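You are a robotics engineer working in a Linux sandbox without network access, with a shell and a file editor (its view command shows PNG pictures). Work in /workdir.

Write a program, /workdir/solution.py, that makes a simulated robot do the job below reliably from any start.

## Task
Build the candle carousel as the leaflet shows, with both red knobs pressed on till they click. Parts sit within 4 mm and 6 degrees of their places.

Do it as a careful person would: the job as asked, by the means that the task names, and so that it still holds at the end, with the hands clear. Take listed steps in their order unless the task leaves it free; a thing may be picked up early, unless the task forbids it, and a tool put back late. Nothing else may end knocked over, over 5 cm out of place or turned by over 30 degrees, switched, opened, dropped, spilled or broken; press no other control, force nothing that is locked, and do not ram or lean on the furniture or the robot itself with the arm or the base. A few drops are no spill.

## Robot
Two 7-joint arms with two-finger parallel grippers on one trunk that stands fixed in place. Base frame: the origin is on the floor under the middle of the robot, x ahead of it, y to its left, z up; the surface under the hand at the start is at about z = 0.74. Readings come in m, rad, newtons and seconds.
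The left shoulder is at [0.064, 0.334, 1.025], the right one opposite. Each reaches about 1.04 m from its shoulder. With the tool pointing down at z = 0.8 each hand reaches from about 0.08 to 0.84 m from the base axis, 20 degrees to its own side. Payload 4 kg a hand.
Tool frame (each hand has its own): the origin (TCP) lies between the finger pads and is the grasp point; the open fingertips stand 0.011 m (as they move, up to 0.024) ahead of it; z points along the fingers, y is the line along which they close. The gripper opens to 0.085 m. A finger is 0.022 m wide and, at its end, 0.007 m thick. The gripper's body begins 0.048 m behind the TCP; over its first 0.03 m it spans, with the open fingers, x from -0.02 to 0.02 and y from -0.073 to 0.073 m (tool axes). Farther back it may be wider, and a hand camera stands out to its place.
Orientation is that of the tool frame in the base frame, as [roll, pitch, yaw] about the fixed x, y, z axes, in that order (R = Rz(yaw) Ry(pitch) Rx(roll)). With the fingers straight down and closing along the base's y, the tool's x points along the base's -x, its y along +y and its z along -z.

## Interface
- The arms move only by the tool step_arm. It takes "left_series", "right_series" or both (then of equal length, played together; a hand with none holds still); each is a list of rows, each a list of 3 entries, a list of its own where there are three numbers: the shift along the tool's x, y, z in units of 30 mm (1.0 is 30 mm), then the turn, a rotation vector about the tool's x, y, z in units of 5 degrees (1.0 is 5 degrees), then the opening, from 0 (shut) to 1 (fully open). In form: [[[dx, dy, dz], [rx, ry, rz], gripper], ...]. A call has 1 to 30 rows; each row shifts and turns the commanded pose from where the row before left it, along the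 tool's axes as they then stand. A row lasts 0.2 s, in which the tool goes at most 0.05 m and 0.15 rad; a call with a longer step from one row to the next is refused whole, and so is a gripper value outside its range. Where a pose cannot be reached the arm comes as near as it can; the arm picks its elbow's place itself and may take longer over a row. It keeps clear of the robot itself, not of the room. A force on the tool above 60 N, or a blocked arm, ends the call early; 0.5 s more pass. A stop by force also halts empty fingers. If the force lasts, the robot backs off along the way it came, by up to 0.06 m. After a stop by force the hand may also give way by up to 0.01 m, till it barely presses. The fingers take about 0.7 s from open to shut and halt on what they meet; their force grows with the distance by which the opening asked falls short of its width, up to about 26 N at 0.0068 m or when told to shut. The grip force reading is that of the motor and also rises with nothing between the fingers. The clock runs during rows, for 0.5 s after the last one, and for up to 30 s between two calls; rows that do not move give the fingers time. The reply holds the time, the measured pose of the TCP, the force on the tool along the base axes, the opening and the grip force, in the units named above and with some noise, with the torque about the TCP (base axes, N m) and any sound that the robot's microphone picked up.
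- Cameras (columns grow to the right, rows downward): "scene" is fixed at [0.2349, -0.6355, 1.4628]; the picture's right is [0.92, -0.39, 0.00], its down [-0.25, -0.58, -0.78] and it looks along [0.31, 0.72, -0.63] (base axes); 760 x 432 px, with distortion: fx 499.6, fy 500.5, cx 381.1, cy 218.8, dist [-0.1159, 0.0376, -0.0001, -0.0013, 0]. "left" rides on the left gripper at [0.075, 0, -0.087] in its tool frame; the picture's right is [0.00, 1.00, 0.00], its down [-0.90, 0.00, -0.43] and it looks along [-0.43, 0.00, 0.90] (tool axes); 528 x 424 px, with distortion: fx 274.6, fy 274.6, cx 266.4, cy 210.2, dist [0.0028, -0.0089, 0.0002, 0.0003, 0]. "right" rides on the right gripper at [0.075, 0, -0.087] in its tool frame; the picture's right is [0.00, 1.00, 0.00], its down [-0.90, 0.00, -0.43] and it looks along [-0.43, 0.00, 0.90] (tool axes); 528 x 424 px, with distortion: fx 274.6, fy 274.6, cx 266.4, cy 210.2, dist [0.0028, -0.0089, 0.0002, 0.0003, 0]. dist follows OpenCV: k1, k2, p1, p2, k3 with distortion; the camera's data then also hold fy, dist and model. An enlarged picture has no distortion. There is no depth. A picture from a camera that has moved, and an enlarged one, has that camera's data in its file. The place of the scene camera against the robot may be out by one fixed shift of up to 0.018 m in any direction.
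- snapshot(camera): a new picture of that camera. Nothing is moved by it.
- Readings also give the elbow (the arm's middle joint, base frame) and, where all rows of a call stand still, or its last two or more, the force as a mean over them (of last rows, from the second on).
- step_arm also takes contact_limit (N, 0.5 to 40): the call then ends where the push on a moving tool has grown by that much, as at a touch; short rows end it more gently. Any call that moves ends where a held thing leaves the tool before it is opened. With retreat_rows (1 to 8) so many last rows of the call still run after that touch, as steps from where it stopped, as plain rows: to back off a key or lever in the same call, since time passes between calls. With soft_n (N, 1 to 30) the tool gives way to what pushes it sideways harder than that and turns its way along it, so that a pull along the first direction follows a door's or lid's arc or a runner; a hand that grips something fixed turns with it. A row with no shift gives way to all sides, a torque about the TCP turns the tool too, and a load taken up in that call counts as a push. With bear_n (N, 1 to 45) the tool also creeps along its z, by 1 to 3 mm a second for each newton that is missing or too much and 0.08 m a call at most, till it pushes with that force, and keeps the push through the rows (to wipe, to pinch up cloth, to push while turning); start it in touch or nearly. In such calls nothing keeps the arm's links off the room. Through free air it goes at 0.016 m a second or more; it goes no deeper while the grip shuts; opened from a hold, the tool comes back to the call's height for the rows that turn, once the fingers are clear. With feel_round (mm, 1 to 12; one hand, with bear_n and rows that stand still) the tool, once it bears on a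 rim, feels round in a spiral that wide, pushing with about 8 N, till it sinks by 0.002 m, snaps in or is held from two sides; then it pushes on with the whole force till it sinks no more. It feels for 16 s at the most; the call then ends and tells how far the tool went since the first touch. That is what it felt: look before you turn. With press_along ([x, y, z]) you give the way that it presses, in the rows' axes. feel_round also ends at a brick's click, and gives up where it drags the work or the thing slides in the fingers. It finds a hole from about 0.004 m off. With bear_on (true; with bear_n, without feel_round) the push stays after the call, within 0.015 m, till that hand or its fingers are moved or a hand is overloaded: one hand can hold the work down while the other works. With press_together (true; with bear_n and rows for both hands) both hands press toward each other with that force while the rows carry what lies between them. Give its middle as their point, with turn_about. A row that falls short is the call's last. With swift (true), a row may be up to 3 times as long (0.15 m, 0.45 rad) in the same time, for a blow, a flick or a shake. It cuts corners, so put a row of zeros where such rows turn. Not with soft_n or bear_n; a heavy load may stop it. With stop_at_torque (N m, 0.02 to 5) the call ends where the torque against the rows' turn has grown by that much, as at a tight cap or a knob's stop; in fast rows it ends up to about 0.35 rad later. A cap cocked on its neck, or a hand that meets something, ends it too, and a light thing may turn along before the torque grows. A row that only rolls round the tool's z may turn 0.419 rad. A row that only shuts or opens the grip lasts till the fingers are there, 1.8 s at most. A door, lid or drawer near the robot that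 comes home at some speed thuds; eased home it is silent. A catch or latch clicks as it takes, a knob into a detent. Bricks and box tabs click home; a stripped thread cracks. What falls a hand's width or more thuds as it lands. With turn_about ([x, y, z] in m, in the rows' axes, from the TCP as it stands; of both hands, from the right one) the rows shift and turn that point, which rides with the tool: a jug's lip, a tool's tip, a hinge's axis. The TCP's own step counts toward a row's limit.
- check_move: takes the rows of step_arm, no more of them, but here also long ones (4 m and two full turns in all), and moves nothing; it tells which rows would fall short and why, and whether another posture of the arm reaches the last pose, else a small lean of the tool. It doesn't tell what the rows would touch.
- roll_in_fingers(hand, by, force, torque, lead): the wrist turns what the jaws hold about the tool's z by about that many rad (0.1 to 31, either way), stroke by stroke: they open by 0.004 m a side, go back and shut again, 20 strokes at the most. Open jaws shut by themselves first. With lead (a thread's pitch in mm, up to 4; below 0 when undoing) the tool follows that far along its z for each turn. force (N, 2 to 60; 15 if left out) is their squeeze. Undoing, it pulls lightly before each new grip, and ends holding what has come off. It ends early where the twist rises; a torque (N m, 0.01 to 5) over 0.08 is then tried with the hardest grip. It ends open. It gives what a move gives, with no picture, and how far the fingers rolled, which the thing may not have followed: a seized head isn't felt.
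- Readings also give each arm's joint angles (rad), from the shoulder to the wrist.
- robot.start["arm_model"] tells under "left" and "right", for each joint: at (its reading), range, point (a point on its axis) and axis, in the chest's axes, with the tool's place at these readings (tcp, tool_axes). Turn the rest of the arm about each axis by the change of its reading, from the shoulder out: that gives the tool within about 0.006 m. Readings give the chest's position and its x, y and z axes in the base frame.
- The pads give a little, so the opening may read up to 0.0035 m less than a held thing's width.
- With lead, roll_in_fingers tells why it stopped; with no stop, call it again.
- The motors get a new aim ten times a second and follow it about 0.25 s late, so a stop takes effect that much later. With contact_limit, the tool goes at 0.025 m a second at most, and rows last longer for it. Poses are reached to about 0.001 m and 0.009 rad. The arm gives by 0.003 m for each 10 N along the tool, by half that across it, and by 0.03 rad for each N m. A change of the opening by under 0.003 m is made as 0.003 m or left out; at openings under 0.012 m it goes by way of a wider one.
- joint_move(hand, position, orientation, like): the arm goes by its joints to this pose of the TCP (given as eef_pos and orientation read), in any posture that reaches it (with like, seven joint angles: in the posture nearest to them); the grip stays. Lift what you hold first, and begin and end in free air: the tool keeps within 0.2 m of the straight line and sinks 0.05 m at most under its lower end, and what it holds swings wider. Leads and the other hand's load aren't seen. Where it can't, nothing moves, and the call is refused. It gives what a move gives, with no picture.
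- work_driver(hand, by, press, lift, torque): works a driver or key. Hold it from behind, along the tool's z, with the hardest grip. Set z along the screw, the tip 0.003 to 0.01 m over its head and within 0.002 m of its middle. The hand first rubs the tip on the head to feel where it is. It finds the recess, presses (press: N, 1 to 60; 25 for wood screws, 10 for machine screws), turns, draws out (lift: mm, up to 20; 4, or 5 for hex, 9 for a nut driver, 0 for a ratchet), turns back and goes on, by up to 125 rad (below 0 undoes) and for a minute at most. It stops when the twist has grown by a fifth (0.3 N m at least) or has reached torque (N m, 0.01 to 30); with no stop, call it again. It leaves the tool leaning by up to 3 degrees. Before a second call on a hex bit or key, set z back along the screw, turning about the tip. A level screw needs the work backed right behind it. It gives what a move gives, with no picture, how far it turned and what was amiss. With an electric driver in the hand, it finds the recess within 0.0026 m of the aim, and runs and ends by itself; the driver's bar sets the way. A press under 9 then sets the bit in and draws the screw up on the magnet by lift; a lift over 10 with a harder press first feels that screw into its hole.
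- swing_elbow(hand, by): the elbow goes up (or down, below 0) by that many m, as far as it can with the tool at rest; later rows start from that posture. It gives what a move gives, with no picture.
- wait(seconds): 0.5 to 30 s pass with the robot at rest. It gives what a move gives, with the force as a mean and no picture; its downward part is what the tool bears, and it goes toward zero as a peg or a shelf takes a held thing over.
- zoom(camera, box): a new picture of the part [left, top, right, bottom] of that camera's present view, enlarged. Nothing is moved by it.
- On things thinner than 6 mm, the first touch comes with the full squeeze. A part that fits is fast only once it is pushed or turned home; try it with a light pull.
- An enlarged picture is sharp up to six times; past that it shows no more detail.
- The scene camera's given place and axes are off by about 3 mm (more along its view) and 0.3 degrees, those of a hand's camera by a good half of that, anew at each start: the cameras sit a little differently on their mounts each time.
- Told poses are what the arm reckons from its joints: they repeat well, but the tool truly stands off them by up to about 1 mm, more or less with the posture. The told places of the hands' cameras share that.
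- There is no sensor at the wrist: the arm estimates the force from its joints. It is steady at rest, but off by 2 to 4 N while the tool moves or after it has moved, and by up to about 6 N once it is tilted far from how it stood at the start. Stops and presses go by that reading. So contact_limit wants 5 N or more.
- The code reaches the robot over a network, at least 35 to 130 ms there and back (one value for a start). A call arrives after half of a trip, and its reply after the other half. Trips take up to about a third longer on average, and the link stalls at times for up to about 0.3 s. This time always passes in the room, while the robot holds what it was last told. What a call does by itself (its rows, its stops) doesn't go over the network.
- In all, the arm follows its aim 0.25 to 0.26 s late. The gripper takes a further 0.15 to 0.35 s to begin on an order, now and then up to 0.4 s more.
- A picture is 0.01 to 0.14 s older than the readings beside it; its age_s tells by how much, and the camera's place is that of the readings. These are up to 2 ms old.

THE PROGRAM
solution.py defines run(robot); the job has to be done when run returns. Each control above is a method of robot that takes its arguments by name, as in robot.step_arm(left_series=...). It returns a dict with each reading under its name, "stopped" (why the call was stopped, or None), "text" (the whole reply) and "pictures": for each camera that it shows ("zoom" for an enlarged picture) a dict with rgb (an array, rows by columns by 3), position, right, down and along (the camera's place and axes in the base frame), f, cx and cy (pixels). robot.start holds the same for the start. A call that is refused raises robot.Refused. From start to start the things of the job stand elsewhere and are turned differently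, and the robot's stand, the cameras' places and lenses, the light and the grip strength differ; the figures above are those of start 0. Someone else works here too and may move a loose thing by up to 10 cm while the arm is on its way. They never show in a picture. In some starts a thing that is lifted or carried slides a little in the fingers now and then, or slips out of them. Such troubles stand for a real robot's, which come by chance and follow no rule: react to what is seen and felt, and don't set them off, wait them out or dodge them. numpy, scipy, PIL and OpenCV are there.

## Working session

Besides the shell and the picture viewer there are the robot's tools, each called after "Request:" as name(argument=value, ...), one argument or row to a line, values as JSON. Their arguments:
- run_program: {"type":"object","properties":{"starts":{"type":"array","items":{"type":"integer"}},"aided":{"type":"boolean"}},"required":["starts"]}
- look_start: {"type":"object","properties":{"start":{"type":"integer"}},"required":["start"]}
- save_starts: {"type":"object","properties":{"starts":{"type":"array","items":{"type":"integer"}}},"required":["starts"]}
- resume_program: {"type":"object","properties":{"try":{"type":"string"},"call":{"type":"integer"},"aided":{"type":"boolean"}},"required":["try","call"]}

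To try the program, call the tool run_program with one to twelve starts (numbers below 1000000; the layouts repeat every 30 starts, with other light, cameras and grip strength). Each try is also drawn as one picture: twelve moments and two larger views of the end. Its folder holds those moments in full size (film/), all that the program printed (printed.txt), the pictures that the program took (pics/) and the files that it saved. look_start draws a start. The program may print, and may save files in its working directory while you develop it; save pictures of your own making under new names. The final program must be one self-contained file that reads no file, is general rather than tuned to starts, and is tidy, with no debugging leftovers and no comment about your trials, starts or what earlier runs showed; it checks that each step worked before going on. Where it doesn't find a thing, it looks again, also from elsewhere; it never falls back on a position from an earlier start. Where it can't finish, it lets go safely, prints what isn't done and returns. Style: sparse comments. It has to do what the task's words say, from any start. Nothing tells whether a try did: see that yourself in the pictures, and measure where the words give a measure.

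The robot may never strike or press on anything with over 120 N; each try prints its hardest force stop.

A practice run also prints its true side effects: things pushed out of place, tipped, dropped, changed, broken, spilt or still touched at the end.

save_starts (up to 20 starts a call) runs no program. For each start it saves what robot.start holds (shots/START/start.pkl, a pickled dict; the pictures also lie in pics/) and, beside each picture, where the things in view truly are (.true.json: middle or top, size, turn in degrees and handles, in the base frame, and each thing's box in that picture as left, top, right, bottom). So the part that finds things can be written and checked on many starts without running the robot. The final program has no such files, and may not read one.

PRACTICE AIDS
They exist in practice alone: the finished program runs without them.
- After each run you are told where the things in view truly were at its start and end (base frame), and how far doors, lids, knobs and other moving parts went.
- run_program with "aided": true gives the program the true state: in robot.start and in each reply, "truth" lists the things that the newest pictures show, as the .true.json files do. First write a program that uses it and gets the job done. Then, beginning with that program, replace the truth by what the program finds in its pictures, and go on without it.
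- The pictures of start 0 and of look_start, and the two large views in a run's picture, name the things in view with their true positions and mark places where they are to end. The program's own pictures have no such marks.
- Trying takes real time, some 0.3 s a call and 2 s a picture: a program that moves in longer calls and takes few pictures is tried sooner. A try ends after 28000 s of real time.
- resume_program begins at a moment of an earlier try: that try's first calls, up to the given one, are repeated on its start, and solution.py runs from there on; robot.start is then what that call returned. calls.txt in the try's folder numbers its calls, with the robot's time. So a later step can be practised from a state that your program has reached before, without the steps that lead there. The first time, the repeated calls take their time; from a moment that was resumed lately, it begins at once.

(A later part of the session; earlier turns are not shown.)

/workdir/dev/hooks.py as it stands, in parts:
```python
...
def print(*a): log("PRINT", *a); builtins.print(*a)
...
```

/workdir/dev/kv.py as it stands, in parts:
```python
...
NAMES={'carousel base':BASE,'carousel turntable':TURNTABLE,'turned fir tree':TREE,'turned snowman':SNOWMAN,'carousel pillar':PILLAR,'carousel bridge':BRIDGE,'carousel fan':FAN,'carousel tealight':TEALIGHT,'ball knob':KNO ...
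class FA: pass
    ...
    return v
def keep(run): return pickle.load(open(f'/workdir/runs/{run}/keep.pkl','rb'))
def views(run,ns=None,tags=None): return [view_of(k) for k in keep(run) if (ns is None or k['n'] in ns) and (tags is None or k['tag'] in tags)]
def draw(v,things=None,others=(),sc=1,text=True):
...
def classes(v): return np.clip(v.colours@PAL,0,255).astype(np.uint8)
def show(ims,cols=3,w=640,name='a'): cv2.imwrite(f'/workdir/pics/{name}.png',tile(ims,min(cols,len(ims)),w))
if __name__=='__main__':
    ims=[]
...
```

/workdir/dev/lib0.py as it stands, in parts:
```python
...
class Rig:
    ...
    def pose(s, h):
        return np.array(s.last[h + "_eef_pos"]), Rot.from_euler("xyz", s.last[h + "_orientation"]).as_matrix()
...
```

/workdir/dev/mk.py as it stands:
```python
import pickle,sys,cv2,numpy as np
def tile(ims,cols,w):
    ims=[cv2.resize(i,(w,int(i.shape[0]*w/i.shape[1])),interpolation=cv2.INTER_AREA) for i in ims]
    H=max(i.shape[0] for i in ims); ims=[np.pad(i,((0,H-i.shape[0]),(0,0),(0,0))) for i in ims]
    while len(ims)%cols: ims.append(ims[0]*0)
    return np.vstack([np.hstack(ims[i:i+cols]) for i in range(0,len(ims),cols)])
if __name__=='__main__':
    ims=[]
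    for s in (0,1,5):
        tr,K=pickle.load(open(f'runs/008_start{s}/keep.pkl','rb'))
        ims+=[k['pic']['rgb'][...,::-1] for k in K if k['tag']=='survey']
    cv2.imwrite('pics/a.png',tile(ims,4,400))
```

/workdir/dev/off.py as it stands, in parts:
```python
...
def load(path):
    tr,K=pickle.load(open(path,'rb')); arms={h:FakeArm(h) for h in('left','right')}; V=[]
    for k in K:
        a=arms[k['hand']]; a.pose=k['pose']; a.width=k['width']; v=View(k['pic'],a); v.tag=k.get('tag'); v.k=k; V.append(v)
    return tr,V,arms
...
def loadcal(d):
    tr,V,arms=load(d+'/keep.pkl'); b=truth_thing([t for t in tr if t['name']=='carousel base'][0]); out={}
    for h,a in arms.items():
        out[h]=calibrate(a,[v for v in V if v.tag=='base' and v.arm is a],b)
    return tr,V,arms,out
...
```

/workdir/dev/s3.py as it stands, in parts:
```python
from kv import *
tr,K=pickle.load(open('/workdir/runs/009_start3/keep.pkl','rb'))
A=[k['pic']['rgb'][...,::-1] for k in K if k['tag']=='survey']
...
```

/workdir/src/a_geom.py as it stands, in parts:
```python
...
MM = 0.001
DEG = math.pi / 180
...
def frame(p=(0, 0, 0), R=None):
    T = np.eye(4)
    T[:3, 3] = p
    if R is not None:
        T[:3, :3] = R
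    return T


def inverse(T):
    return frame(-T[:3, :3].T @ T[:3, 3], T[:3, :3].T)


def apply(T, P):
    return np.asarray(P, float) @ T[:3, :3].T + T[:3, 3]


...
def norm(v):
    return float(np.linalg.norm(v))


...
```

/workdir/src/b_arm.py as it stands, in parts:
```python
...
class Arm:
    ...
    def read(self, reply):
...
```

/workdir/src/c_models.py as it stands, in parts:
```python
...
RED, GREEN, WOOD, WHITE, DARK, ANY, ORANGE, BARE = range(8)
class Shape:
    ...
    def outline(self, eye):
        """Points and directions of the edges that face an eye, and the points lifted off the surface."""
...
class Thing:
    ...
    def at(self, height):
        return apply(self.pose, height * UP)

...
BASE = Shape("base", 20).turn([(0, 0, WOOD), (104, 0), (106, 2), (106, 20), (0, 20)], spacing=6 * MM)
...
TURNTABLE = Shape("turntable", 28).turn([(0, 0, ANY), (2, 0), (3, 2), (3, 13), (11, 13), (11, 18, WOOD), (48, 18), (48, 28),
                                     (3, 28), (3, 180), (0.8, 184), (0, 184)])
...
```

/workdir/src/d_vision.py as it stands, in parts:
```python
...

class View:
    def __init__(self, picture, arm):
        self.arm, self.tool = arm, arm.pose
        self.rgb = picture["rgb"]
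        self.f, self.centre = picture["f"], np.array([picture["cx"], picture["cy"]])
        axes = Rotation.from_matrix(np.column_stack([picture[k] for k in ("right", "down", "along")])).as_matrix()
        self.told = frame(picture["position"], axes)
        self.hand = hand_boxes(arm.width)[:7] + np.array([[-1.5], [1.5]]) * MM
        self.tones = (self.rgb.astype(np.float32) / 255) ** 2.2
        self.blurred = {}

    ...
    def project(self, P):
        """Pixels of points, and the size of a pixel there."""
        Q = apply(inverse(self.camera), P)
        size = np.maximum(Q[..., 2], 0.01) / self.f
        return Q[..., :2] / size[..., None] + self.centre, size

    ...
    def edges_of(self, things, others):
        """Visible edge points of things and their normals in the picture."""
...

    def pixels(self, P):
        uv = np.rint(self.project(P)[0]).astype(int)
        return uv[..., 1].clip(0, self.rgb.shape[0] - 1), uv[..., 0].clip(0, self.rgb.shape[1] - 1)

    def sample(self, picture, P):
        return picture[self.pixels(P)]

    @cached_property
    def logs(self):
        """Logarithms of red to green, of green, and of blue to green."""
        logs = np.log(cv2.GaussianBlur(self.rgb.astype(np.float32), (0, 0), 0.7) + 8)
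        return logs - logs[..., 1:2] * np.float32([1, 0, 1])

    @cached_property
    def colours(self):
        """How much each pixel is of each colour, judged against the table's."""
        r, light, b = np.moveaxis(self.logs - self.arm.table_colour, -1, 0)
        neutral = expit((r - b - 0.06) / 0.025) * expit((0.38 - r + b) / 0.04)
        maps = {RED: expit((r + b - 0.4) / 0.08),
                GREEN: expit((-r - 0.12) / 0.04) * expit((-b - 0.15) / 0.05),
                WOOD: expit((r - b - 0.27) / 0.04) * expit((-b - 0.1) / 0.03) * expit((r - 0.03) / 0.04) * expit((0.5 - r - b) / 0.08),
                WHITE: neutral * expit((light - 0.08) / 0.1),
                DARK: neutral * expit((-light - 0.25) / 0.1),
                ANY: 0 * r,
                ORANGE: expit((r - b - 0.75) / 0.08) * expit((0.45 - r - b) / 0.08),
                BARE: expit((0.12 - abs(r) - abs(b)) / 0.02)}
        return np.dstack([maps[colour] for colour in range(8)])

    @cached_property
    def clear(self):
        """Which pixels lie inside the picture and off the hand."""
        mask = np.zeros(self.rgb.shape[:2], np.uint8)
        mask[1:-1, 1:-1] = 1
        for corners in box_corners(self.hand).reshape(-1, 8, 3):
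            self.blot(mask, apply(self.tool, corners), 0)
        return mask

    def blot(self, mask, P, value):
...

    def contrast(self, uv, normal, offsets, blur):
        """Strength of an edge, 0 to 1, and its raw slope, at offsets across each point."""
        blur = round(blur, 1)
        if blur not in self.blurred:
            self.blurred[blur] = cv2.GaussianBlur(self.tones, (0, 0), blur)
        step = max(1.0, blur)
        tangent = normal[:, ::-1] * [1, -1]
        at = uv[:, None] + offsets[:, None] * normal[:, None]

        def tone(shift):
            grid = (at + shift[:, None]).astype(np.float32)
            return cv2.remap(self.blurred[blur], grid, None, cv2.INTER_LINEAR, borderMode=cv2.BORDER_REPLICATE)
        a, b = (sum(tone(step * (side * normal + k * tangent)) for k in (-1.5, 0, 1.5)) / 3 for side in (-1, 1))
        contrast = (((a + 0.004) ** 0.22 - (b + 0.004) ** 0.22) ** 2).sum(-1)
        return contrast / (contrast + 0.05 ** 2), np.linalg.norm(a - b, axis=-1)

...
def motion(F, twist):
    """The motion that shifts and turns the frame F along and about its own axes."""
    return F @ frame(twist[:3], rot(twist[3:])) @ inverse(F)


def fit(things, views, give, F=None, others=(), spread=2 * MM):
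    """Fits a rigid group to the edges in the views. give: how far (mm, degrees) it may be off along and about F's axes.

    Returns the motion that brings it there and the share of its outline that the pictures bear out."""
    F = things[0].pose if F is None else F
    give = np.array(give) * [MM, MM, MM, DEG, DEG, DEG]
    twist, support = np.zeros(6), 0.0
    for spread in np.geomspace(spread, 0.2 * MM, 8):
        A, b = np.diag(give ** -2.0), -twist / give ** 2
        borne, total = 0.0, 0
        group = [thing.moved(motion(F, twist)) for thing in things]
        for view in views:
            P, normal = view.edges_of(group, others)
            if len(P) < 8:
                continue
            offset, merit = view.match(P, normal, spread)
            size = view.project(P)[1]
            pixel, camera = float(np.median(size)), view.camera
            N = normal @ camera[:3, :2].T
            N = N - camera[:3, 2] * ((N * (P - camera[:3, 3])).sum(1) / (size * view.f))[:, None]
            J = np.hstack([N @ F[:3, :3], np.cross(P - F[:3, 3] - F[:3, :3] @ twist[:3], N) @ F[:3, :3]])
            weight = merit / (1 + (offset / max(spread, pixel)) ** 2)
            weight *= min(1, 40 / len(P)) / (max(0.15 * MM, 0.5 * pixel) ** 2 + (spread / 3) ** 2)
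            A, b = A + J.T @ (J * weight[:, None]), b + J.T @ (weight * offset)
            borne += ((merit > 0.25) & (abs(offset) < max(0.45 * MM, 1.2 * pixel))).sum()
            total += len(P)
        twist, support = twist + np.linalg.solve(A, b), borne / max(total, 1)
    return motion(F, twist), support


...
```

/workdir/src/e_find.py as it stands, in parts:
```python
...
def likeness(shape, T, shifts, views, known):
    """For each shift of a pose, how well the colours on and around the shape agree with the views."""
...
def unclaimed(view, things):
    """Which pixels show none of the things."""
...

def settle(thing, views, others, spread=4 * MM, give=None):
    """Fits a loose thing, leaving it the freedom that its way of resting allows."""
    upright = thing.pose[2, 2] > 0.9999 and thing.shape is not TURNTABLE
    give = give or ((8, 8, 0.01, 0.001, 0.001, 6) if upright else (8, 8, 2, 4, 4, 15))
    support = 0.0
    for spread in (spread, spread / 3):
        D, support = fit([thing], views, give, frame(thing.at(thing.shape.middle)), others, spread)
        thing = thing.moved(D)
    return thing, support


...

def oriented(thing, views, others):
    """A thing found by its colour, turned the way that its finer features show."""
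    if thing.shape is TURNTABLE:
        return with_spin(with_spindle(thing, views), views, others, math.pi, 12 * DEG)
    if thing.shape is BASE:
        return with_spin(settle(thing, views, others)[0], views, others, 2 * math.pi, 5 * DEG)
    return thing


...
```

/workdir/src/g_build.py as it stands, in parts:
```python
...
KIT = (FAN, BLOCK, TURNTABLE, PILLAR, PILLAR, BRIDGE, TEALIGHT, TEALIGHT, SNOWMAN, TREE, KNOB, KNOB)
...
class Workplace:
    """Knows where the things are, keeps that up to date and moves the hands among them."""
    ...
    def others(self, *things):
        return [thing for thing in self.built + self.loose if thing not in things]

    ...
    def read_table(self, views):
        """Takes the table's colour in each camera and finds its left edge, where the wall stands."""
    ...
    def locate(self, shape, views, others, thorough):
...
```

```bash
cd /workdir; python3 - <<'E'
p='src/d_vision.py'; s=open(p).read()
old=s[s.index("    @cached_property\n    def colours"):s.index("    @cached_property\n    def clear")]
new='''    @cached_property
    def colours(self):
        """How much each pixel is of each colour, judged against the table near it."""
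        tones = self.logs - self.arm.table_colour
        table = expit((0.12 - abs(tones[..., 0]) - abs(tones[..., 2])) / 0.02) * (abs(tones[..., 1]) < 0.5)
        coarse = cv2.resize(np.dstack([tones * table[..., None], table]), None, fx=0.125, fy=0.125, interpolation=cv2.INTER_AREA)
        near = cv2.resize(cv2.GaussianBlur(coarse, (0, 0), self.f / 70), self.rgb.shape[1::-1])
        r, light, b = np.moveaxis(tones - near[..., :3] / (near[..., 3:] + 0.03), -1, 0)
        warmth = r - b
        pale = expit((self.rgb.max(-1) - np.float32(222)) / 6) * expit((light + warmth - 0.2) / 0.04) * expit((0.3 - r - b) / 0.05)
        wood = expit((warmth - 0.27) / 0.04) * expit((-b - 0.1) / 0.03) * expit((r - 0.03) / 0.04) * expit((0.5 - r - b) / 0.08)
        plain = expit((0.4 - warmth) / 0.04) * expit((r + 0.1) / 0.03)
        maps = {RED: expit((r + b - 0.35) / 0.08),
                GREEN: expit((-r - 0.12) / 0.04) * expit((-b - 0.15) / 0.05),
                WOOD: np.maximum(wood, 0.8 * pale),
                WHITE: plain * expit((light + 1.5 * warmth - 0.17) / 0.05) * expit((light + 0.25) / 0.1),
                DARK: plain * expit((warmth - 0.04) / 0.025) * expit((-light - 0.2) / 0.1),
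                ANY: 0 * r,
                ORANGE: expit((warmth - 0.7) / 0.08) * expit((0.45 - r - b) / 0.08),
                BARE: table}
        return np.dstack([maps[colour] for colour in range(8)])

'''
s=s.replace(old,new)
s=s.replace('''    def contrast(self, uv''','''    def grain(self, blur):
        """The direction of the edge at each pixel as the cosine and sine of twice its angle, shorter where it is faint."""
        blur = 2 ** (round(2 * math.log2(np.clip(blur, 0.7, 8))) / 2)
        if blur not in self.grains:
            smooth = cv2.GaussianBlur(np.sqrt(self.rgb.astype(np.float32) / 255), (0, 0), blur)
            du, dv = (cv2.Sobel(smooth, -1, k, 1 - k, scale=blur / 3) for k in (1, 0))
            uu, uv, vv = ((a * b).sum(-1) for a, b in ((du, du), (du, dv), (dv, dv)))
            self.grains[blur] = np.dstack([uu - vv, 2 * uv]) * (self.clear / (uu + vv + 0.08 ** 2))[..., None]
        return self.grains[blur]

    def contrast(self, uv''')
s=s.replace("self.blurred = {}","self.blurred, self.grains = {}, {}")
s=s.replace('''def fit(things, views, give''','''def guess(things, views, give, F, others):
    """The motion, among many within about give, that lays a group's outline best on the edges in the views."""
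    give, random = np.array(give) * UNITS, np.random.default_rng(0)
    outlines = []
    for view in views:
        P, normal = view.edges_of(things, others)
        if len(P) >= 8:
            pick = random.permutation(len(P))[:100]
            x, y = normal[pick].T
            outlines.append((view, apply(inverse(F), P[pick]), np.column_stack([x * x - y * y, 2 * x * y]), np.median(view.project(P)[1])))
    twists = np.zeros((1, 6))
    for scale in (1, 0.4, 0.16, 0.07) if outlines else ():
        twists = np.vstack([twists, np.resize(twists, (480, 6)) + scale * give * random.normal(size=(480, 6))])
        turns = Rotation.from_rotvec(twists[:, 3:]).as_matrix()
        merit = -0.008 * ((twists / give) ** 2).sum(1)
        for view, P, bearing, pixel in outlines:
            moved = apply(F, P @ turns.transpose(0, 2, 1) + twists[:, None, :3])
            along = (view.sample(view.grain(0.25 * scale * give[:3].max() / pixel), moved) * bearing).sum(-1)
            merit += np.maximum(along, 0).sum(1) / sum(len(outline[1]) for outline in outlines)
        twists = twists[np.argsort(-merit)[:12]]
    return motion(F, twists[0])


def fit(things, views, give''')
s=s.replace("give = np.array(give) * [MM, MM, MM, DEG, DEG, DEG]","give = np.array(give) * UNITS")
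s=s.replace('''class View:''','''UNITS = np.array([MM, MM, MM, DEG, DEG, DEG])


class View:''')
open(p,'w').write(s)

p='src/e_find.py'; s=open(p).read()
old=s[s.index("def settle("):s.index("def oriented(")]
new='''def settle(thing, views, others, give=None):
    """Fits a loose thing, leaving it the freedom that its way of resting allows."""
    upright = thing.pose[2, 2] > 0.9999 and thing.shape is not TURNTABLE
    give = give or ((5, 5, 0.001, 0.001, 0.001, 3) if upright else (5, 5, 4, 2, 2, 5))
    F = frame(thing.at(thing.shape.middle))
    thing, support = thing.moved(guess([thing], views, give, F, others)), 0.0
    for spread in (2 * MM, MM):
        D, support = fit([thing], views, give, F, others, spread)
        thing = thing.moved(D)
    return thing, support


def verify(thing, views, others, known=None, give=None):
    """Fits a thing from near its pose; also returns how sure it is that the thing is there (0 to 1)."""
    thing, support = settle(thing, views, others, give)
    middle = thing.shape.middle
    if any(other.shape is thing.shape and norm(other.at(middle) - thing.at(middle)) < 0.015 for other in others):
        return thing, 0.0
    known = known or [unclaimed(view, others) for view in views]
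    return thing, support * likeness(thing.shape, thing.pose, np.zeros((1, 3)), views, known)[0]


'''
s=s.replace(old,new)
open(p,'w').write(s)
E
cd dev; cat > o10.py <<'E'
import kv
from kv import *
from off import loadcal, NAMES as _
import off
def old(d,tag):
    tr,K=pickle.load(open(d+'/keep.pkl','rb')); _,_,arms,B=loadcal(d); V=[]
    A={}
    for h,a in arms.items():
        A[h]=FA(); A[h].name=h; A[h].camera_error=a.camera_error; A[h].offset=a.offset
    for k in K:
        if k['tag']==tag:
            a=A[k['hand']]; a.pose=k['pose']; a.width=k['width']; v=View(k['pic'],a); v.n=0; v.tag=tag; V.append(v)
    return tr,V,list(A.values())
def report(W,V,tr,name):
    t0=time.time(); W.read_table(V); out=[]; W.built=[]; W.loose=[]
    for shape in (BASE,)+KIT:
        S=[]; _v=kv.verify
        def verify(*a,**k):
            r=_v(*a,**k); S.append(r); return r
        kv.verify=verify
        t=W.locate(shape,V,W.others(),False); kv.verify=_v
        c=[x for x in tr if NAMES.get(x['name']) is shape]
        err=lambda t: min([norm((t.at(shape.edges[:,2].max()/2)-x['centre'])[:2]) for x in c],default=0)
        false=max([s for f,s in S if err(f)>0.008],default=0)
        if t is None: out.append(f'{shape.name} NONE!!! {max([s for f,s in S],default=0):.2f}'); continue
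        W.loose.append(t)
        out.append(f'{shape.name[:4]} {max(s for f,s in S):.2f}/{false:.2f} {err(t)*1000:.0f}'+('!!!' if err(t)>0.006 else ''))
    print(name,round(W.edge,3),' | '.join(out),round(time.time()-t0,1),flush=True)
if __name__=='__main__':
  for a in sys.argv[1:]:
    W=Workplace.__new__(Workplace)
    if ':' in a:
        run,ns=a.split(':'); V=views(run,set(map(int,ns.split(',')))); tr=[t for v in V for t in v.k['truth']]
        arms={v.arm.name:v.arm for v in V}
        for v in V: v.arm=arms[v.arm.name]
        W.arms=list(arms.values()); report(W,V,tr,a[:11])
    else:
        for d in sorted(glob.glob('/workdir/runs/009_start'+a)):
            tr,V,W.arms=old(d,'tile'); report(W,V,tr,d[-7:])
  show([draw(v,W.others(),sc=2) for v in V]+[classes(v) for v in V],4,480)
E
export OMP_NUM_THREADS=1; (python3 o10.py '1?' 010_start4:9,11,16,18 > /tmp/a.txt 2>&1 &) ; python3 o10.py '?' 010_start3:9,12,17,19; cat /tmp/a.txt
```

```text
_start2 0.81 base 0.76/0.00 0 | fan 0.66/0.00 0 | bloc 0.62/0.00 1 | turn 0.73/0.09 1 | pill 0.46/0.11 1 | pill 0.35/0.11 0 | brid 0.83/0.00 1 | teal 0.64/0.00 1 | teal 0.72/0.00 1 | snow 0.56/0.23 0 | tree 0.73/0.00 0 | knob 0.86/0.00 1 | knob 0.82/0.00 0 19.2
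_start3 0.76 base 0.77/0.00 0 | fan 0.67/0.00 1 | bloc 0.43/0.31 1 | turn 0.43/0.16 1 | pill 0.43/0.14 1 | pill 0.31/0.14 1 | brid 0.81/0.00 1 | teal 0.62/0.00 0 | teal 0.84/0.00 0 | snow 0.53/0.26 1 | tree 0.66/0.00 1 | knob 0.83/0.00 1 | knob 0.62/0.00 0 21.5
_start4 0.76 base 0.79/0.00 0 | fan 0.68/0.00 0 | bloc 0.67/0.00 0 | turn 0.75/0.07 1 | pill 0.50/0.13 0 | pill 0.43/0.13 0 | brid 0.80/0.00 1 | teal 0.77/0.00 1 | teal 0.59/0.37 1 | snow 0.55/0.27 0 | tree 0.61/0.00 1 | knob 0.78/0.00 1 | knob 0.68/0.00 1 21.0
_start6 0.71 base 0.75/0.00 0 | fan 0.72/0.00 1 | bloc 0.68/0.00 1 | turn 0.75/0.09 0 | pill 0.48/0.21 0 | pill 0.39/0.07 0 | brid 0.77/0.00 1 | teal 0.70/0.00 1 | teal 0.59/0.33 0 | snow 0.51/0.26 0 | tree 0.57/0.00 0 | knob 0.92/0.00 1 | knob 0.61/0.00 1 22.3
_start7 0.61 base 0.77/0.00 0 | fan 0.73/0.00 1 | bloc 0.65/0.00 1 | turn 0.70/0.09 1 | pill 0.39/0.08 1 | pill 0.38/0.08 1 | brid 0.81/0.00 1 | teal 0.73/0.00 1 | teal 0.55/0.19 1 | snow 0.29/0.29 422!!! | tree 0.69/0.00 1 | knob 0.80/0.00 0 | knob 0.80/0.00 1 19.7
_start8 0.76 base 0.79/0.00 0 | fan 0.72/0.00 1 | bloc 0.69/0.00 1 | turn 0.74/0.08 1 | pill 0.47/0.10 1 | pill 0.44/0.10 0 | brid 0.76/0.00 1 | teal 0.63/0.00 1 | teal 0.57/0.36 1 | snow 0.55/0.29 0 | tree 0.61/0.00 1 | knob 0.81/0.00 1 | knob 0.65/0.00 1 22.0
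_start9 0.61 base 0.77/0.00 0 | fan 0.72/0.00 0 | bloc 0.45/0.34 0 | turn 0.67/0.08 1 | pill 0.40/0.10 1 | pill 0.34/0.10 1 | brid 0.76/0.00 0 | teal 0.71/0.00 0 | teal 0.55/0.21 2 | snow 0.50/0.23 1 | tree 0.66/0.00 0 | knob 0.64/0.00 1 | knob 0.75/0.00 0 20.8
010_start3: 0.76 base 0.71/0.00 3 | fan 0.60/0.00 2 | bloc 0.44/0.33 2 | turn 0.42/0.16 2 | pill 0.45/0.11 2 | pill 0.34/0.11 2 | brid 0.77/0.00 3 | teal 0.79/0.00 3 | teal 0.84/0.00 3 | snow 0.45/0.17 4 | tree 0.64/0.00 3 | knob 0.68/0.00 3 | knob 0.60/0.00 3 15.4
start10 0.71 base 0.70/0.00 0 | fan 0.58/0.08 1 | bloc 0.44/0.30 1 | turn 0.65/0.09 1 | pill 0.46/0.07 0 | pill 0.36/0.07 0 | brid 0.55/0.19 1 | teal 0.73/0.00 1 | teal 0.51/0.35 1 | snow 0.53/0.31 0 | tree 0.67/0.00 1 | knob 0.85/0.00 1 | knob 0.84/0.00 0 22.2
start13 0.76 base 0.77/0.00 0 | fan 0.68/0.00 0 | bloc 0.65/0.00 1 | turn 0.62/0.62 34!!! | pill 0.48/0.16 2 | pill 0.35/0.16 1 | brid 0.80/0.00 1 | teal 0.72/0.00 0 | teal 0.75/0.00 1 | snow 0.57/0.20 0 | tree 0.70/0.00 0 | knob 0.85/0.00 1 | knob 0.79/0.00 1 19.6
start14 0.66 base 0.75/0.00 0 | fan 0.70/0.00 0 | bloc 0.51/0.32 0 | turn 0.70/0.09 0 | pill 0.41/0.13 0 | pill 0.33/0.13 0 | brid 0.80/0.00 0 | teal 0.68/0.00 0 | teal 0.54/0.28 1 | snow 0.45/0.24 0 | tree 0.61/0.00 0 | knob 0.85/0.00 1 | knob 0.72/0.00 1 23.0
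start16 0.61 base 0.78/0.00 0 | fan 0.69/0.00 0 | bloc 0.59/0.35 1 | turn 0.75/0.10 1 | pill 0.48/0.11 1 | pill 0.36/0.11 0 | brid 0.81/0.00 1 | teal 0.73/0.00 1 | teal 0.71/0.00 1 | snow 0.61/0.00 1 | tree 0.70/0.00 2 | knob 0.74/0.00 1 | knob 0.80/0.00 1 21.5
start19 0.71 base 0.70/0.00 0 | fan 0.66/0.00 1 | bloc 0.56/0.27 0 | turn 0.73/0.08 1 | pill 0.37/0.13 0 | pill 0.36/0.13 0 | brid 0.77/0.00 0 | teal 0.69/0.00 1 | teal 0.71/0.00 1 | snow 0.50/0.27 1 | tree 0.69/0.00 0 | knob 0.69/0.00 1 | knob 0.62/0.00 0 21.8
010_start4: 0.76 base 0.75/0.00 2 | fan 0.59/0.10 3 | bloc 0.65/0.00 2 | turn 0.74/0.11 2 | pill 0.50/0.10 2 | pill 0.43/0.09 2 | brid 0.79/0.00 3 | teal 0.86/0.00 2 | teal 0.90/0.00 2 | snow 0.48/0.21 2 | tree 0.64/0.00 2 | knob 0.67/0.00 2 | knob 0.54/0.00 3 15.0
```

```bash
cd /workdir && ls && wc -l src/*.py dev/hooks.py && cat mk.sh && cat src/a_geom.py src/b_arm.py
```

```text
__pycache__
dev
mk.sh
mont.py
pics
runs
shots
show_starts.py
solution.py
src
start0
  123 src/a_geom.py
  192 src/b_arm.py
  181 src/c_models.py
  232 src/d_vision.py
  170 src/e_find.py
  147 src/f_plan.py
  481 src/g_build.py
  105 dev/hooks.py
 1631 total
#!/bin/bash
cd /workdir
if [ "$1" = final ]; then cat src/*.py > solution.py; else cat src/*.py dev/hooks.py > solution.py; fi
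python3 -m py_compile solution.py && python3 -m pyflakes solution.py 2>/dev/null | grep -v redefinition | head
"""Builds the candle carousel: turntable, figures, tealights, pillars, bridge, knobs, fan."""
import math
from functools import cached_property

import cv2
import numpy as np
from scipy.optimize import least_squares
from scipy.spatial import cKDTree
from scipy.spatial.transform import Rotation
from scipy.special import expit

MM = 0.001
DEG = math.pi / 180
TABLE = 0.74
LEAFLETS_X, LEAFLETS_TOP = 0.765, 1.01
UP = np.array([0.0, 0.0, 1.0])


class Trouble(Exception):
    """A step did not work; it may be tried again."""


class Lost(Trouble):
    """Something is not where it was thought to be."""


# ---------------------------------------------------------------- geometry

def rot(v):
    return cv2.Rodrigues(np.asarray(v, float))[0]


def rotvec(R):
    return Rotation.from_matrix(R).as_rotvec()


def rot_y(a):
    c, s = math.cos(a), math.sin(a)
    return np.array([[c, 0, s], [0, 1, 0], [-s, 0, c]])


def rot_z(a):
    c, s = math.cos(a), math.sin(a)
    return np.array([[c, -s, 0], [s, c, 0], [0, 0, 1]])


def frame(p=(0, 0, 0), R=None):
    T = np.eye(4)
    T[:3, 3] = p
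    if R is not None:
        T[:3, :3] = R
    return T


def inverse(T):
    return frame(-T[:3, :3].T @ T[:3, 3], T[:3, :3].T)


def apply(T, P):
    return np.asarray(P, float) @ T[:3, :3].T + T[:3, 3]


def shifted(T, d):
    return frame(T[:3, 3] + d, T[:3, :3])


def turned(T, R, about):
    return frame(about + R @ (T[:3, 3] - about), R @ T[:3, :3])


def norm(v):
    return float(np.linalg.norm(v))


def unit(v):
    return v / np.maximum(np.linalg.norm(v, axis=-1, keepdims=True), 1e-12)


def wrap(a, period=2 * math.pi):
    return (a + period / 2) % period - period / 2


def heading(v):
    return math.atan2(v[1], v[0])


def level(a):
    return np.array([math.cos(a), math.sin(a), 0.0])


def angle(a, b):
    return math.acos(np.clip(unit(a) @ unit(b), -1, 1))


def swing(a, b):
    """The least rotation that takes direction a to b."""
    axis = np.cross(a, b)
    return rot(unit(axis if norm(axis) > 1e-9 else np.cross(a, [0.6, 0.8, 0.0])) * angle(a, b))


def pointing(azimuth, tilt):
    """Tool axes with the hand camera behind the fingers as seen along azimuth, fingers leaning that way by tilt."""
    return rot_z(azimuth) @ rot_y(-tilt) @ np.diag([-1.0, 1.0, -1.0])


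def between(A, B, t):
    R = A[:3, :3] @ rot(rotvec(A[:3, :3].T @ B[:3, :3]) * t)
    return frame(A[:3, 3] + t * (B[:3, 3] - A[:3, 3]), R)


def gap(A, B):
    return norm(A[:3, 3] - B[:3, 3]), norm(rotvec(A[:3, :3].T @ B[:3, :3]))


def path_through(poses, step, turn):
    out = []
    for A, B in zip(poses, poses[1:]):
        d, a = gap(A, B)
        n = max(1, math.ceil(max(d / step, a / turn)))
        out += [between(A, B, (i + 1) / n) for i in range(n)]
    return out


# ---------------------------------------------------------------- arms

UPPER_ARM, FOREARM, WRIST = 0.421, 0.314, 0.31
SIDE = {"left": 1, "right": -1}
JOINT_SIGNS = {"left": np.array([-1, 1, 1, 1, 1, 1, 1]), "right": np.array([1, 1, -1, 1, -1, 1, -1])}
JOINT_LOW = np.array([-2.5, -0.05, -3.05, 0.15, -2.5, 0.0, -3.05])
JOINT_HIGH = np.array([2.5, 2.2, 3.05, 2.53, 2.5, 2.04, 3.05])
FULL_OPENING = 0.085
CAMERA_MOUNT = frame([0.075, 0, -0.087], np.array([[0, -0.903, -0.43], [1, 0, 0], [0, -0.43, 0.903]]))


def fingertip(opening):
    return -0.033 + math.sqrt(0.057 ** 2 - (opening / 2 - 0.0063) ** 2)


def hand_boxes(opening):
    """Rows of (low corner, high corner) in the tool frame; the first six are the fingers."""
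    w, t = opening / 2 / MM, fingertip(opening) / MM
    boxes = []
    for x, inner, outer, back, front in ((11, w, w + 7, t - 7, t), (11, w, w + 14, t - 39, t - 6),
                                         (18, w - 2, w + 31, -50, t - 39)):
        boxes += [[-x, inner, back, x, outer, front], [-x, -outer, back, x, -inner, front]]
    boxes += [[-20, -73, -103, 20, 73, -48], [-39, -24, -330, 39, 24, -101], [-28, -39, -330, 28, 39, -101],
              [35, -15, -128, 100, 15, -83], [30, -52, -172, 80, 52, -137], [-58, -22, -123, -28, 22, -84]]
    return np.array(boxes).reshape(-1, 2, 3) * MM


def box_distance(boxes, P):
    """Signed distance of each point (columns) to each box (rows)."""
    d = np.maximum(boxes[:, None, 0] - P, P - boxes[:, None, 1])
    return np.sqrt((np.maximum(d, 0) ** 2).sum(-1)) + np.minimum(d.max(-1), 0)


def boxes_hide(boxes, P, eye):
    t = (boxes[:, :, None] - P) / (eye - P + 1e-12)
    near, far = t.min(1).max(-1), t.max(1).min(-1)
    return ((near < far) & (far > 0) & (near < 1)).any(0)


def box_corners(boxes):
    pick = np.array([[i, j, k] for i in (0, 1) for j in (0, 1) for k in (0, 1)])
    return boxes[:, pick, np.arange(3)].reshape(-1, 3)


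class Arm:
    def __init__(self, robot, name):
        self.robot, self.name = robot, name
        self.shoulder = np.array([0.06, 0.33 * SIDE[name], 1.025])
        self.camera_error, self.offset = np.eye(4), np.zeros(3)
        self.opening = FULL_OPENING
        self.held = self.hold = self.table_colour = None
        self.read(robot.start)
        self.commanded = self.pose

    def read(self, reply):
        name = self.name
        axes = Rotation.from_euler("xyz", reply[name + "_orientation"]).as_matrix()
        self.pose = frame(self.offset + reply[name + "_eef_pos"], axes)
        self.width = reply[name + "_width"]
        self.force = np.array(reply[name + "_force"], float)
        self.joints = np.array(reply[name + "_joint angles"], float)
        self.clicked = "click" in reply["text"].lower()
        if self.held and self.width < GRIPS[self.held.shape].width / 2:
            self.held = None
        if self.held:
            self.held.pose = self.pose @ self.hold

    def adjust(self, offset):
        self.pose, self.commanded = (shifted(T, offset - self.offset) for T in (self.pose, self.commanded))
        self.offset = offset

    def posture(self, T):
        """Joint angles for a pose with the elbow up, or None where it is out of reach."""
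        w = T[:3, 3] - WRIST * T[:3, 2] - self.shoulder
        d = norm(w)
        if not 0.25 < d < UPPER_ARM + FOREARM:
            return None
        bend = math.acos((d * d - UPPER_ARM ** 2 - FOREARM ** 2) / (2 * UPPER_ARM * FOREARM))
        pitch = math.acos(w[2] / d) - math.acos((UPPER_ARM ** 2 - FOREARM ** 2 + d * d) / (2 * d * UPPER_ARM))
        M = (rot_z(heading(w)) @ rot_y(pitch + bend)).T @ T[:3, :3]
        wrist = [math.atan2(M[1, 2], M[0, 2]), math.acos(min(1, max(-1, M[2, 2]))), math.atan2(-M[2, 1], M[2, 0])]
        return np.array([heading(w), pitch, 0, bend] + wrist) * JOINT_SIGNS[self.name]

    def slack(self, T):
        """How far the joints stay from their limits at a pose (rad), and the wrist's roll there."""
        q = self.posture(T)
        if q is None:
            return -1.0, 0.0
        return float(min((q - JOINT_LOW).min(), (JOINT_HIGH - q).min())), float(q[6])

    def within_reach(self, T):
        """The pose, or the nearest one toward or away from the shoulder that the arm reaches easily."""
        out = level(heading(T[:3, 3] - self.shoulder))
        tries = (shifted(T, side * d * out) for d in np.arange(0, 0.2, 0.015) for side in (-1, 1))
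        return next((S for S in tries if self.slack(S)[0] > 0.12), T)

    def sweep(self, A, B):
        """Poses from A to B along which the wrist rolls evenly, so that it never meets its stop."""
        first, last = self.slack(A)[1], self.slack(B)[1]
        lean = rotvec(swing(A[:3, 2], B[:3, 2]))
        count = math.ceil(max(gap(A, B)[0] / 0.02, norm(lean) / 0.12, abs(last - first) / 0.12, 1))
        poses = []
        for t in np.arange(1, count) / count:
            T = frame(A[:3, 3] + t * (B[:3, 3] - A[:3, 3]), rot(lean * t) @ A[:3, :3])
            poses.append(self.rolled(T, first + t * (last - first) - self.slack(T)[1]))
        return poses + [B]

    def rolled(self, T, by):
        return T @ frame(R=rot_z(by * SIDE[self.name]))

    def rows(self, poses):
        """Rows for step_arm, in the steps of 0.1 mm and 1 mrad that the robot keeps, and the pose after each."""
        T, rows, reached = self.commanded, [], []
        for goal in poses:
            d = np.round(T[:3, :3].T @ (goal[:3, 3] - T[:3, 3]), 4)
            w = np.round(rotvec(T[:3, :3].T @ goal[:3, :3]), 3)
            rows.append([(d / 0.03).tolist(), (w / (5 * DEG)).tolist(), self.opening / FULL_OPENING])
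            T = T @ frame(d, rot(w))
            reached.append(T)
        return rows, reached

    def play(self, poses, free=True, **options):
        """Runs through the poses, a row each; returns why it was stopped, if it was."""
        for first in range(0, len(poses), 30):
            rows, reached = self.rows(poses[first:first + 30])
            reply = self.robot.step_arm(**{self.name + "_series": rows}, **options)
            self.read(reply)
            self.commanded = reached[-1]
            if reply["stopped"] or "bear_n" in options or gap(self.commanded, self.pose)[0] > 0.02:
                self.commanded = self.pose
                if reply["stopped"]:
                    return reply["stopped"]
        if free:
            self.commanded = between(self.commanded, self.pose, 0.25)
        return None

    def glide(self, poses, step=0.04, turn=0.13, rest=1, **options):
        """Moves through the poses, easing in and out."""
        poses = [self.commanded] + list(poses)
        lengths = [max(d / step, a / turn, 1e-6) for d, a in map(gap, poses, poses[1:])]
        marks = np.concatenate([[0], np.cumsum(lengths)])
        n = math.ceil(marks[-1]) + (2 if marks[-1] > 0.5 else 0)
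        pace = np.minimum(1, np.minimum(np.arange(n) + 0.7, n - np.arange(n) - 0.3) / 2.5)
        path = []
        for s in np.cumsum(pace) / pace.sum() * marks[-1]:
            i = min(np.searchsorted(marks, s, "right") - 1, len(lengths) - 1)
            path.append(between(poses[i], poses[i + 1], (s - marks[i]) / lengths[i]))
        return self.play(path + [path[-1]] * rest, **options)

    def move(self, poses, **options):
        """Glides through free air."""
        load = self.held
        stopped = self.glide(poses, **options)
        if load and not self.held:
            raise Lost(f"the {load.shape.name} has slipped out of the fingers")
        if stopped:
            raise Lost(f"the {self.name} hand was stopped: {stopped}")

    def creep(self, T, limit, step=0.002):
        """Moves slowly to a pose; returns whether something was in the way."""
        path = path_through([self.commanded, T], step, 0.03)
        return self.play(path, free=False, contact_limit=limit) is not None

    def jaws(self, opening):
        self.opening = min(opening, FULL_OPENING)
        self.play([self.commanded], free=False)

    def raise_elbow(self):
        self.read(self.robot.swing_elbow(hand=self.name, by=0.3))
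        self.commanded = self.pose

    def viewpoint(self, target, distance, azimuth, tilt):
        """The tool pose that centres a point in the hand camera."""
        R = pointing(azimuth, tilt)
        return frame(target - R @ apply(CAMERA_MOUNT, [0, 0, distance]), R)

    def picture(self, points=None):
        """An enlarged picture that takes in the points, or the whole view."""
        lens = self.robot.start["pictures"][self.name]
        height, width = lens["rgb"].shape[:2]
        low, high = np.zeros(2), np.array([width, height], float)
        if points is not None:
            P = apply(inverse(self.pose @ CAMERA_MOUNT), points)
            uv = lens["f"] * P[:, :2] / np.maximum(P[:, 2:], 0.02) + [lens["cx"], lens["cy"]]
            uv = np.clip(uv, 0, high)
            half = high / 2 * np.clip((np.ptp(uv, axis=0) / high).max(), 1 / 6, 1)
            middle = np.clip((uv.min(0) + uv.max(0)) / 2, half, high - half)
            low, high = middle - half, middle + half
        box = [int(round(v)) for v in (*low, *high)]
        return View(self.robot.zoom(camera=self.name, box=box)["pictures"]["zoom"], self)
```

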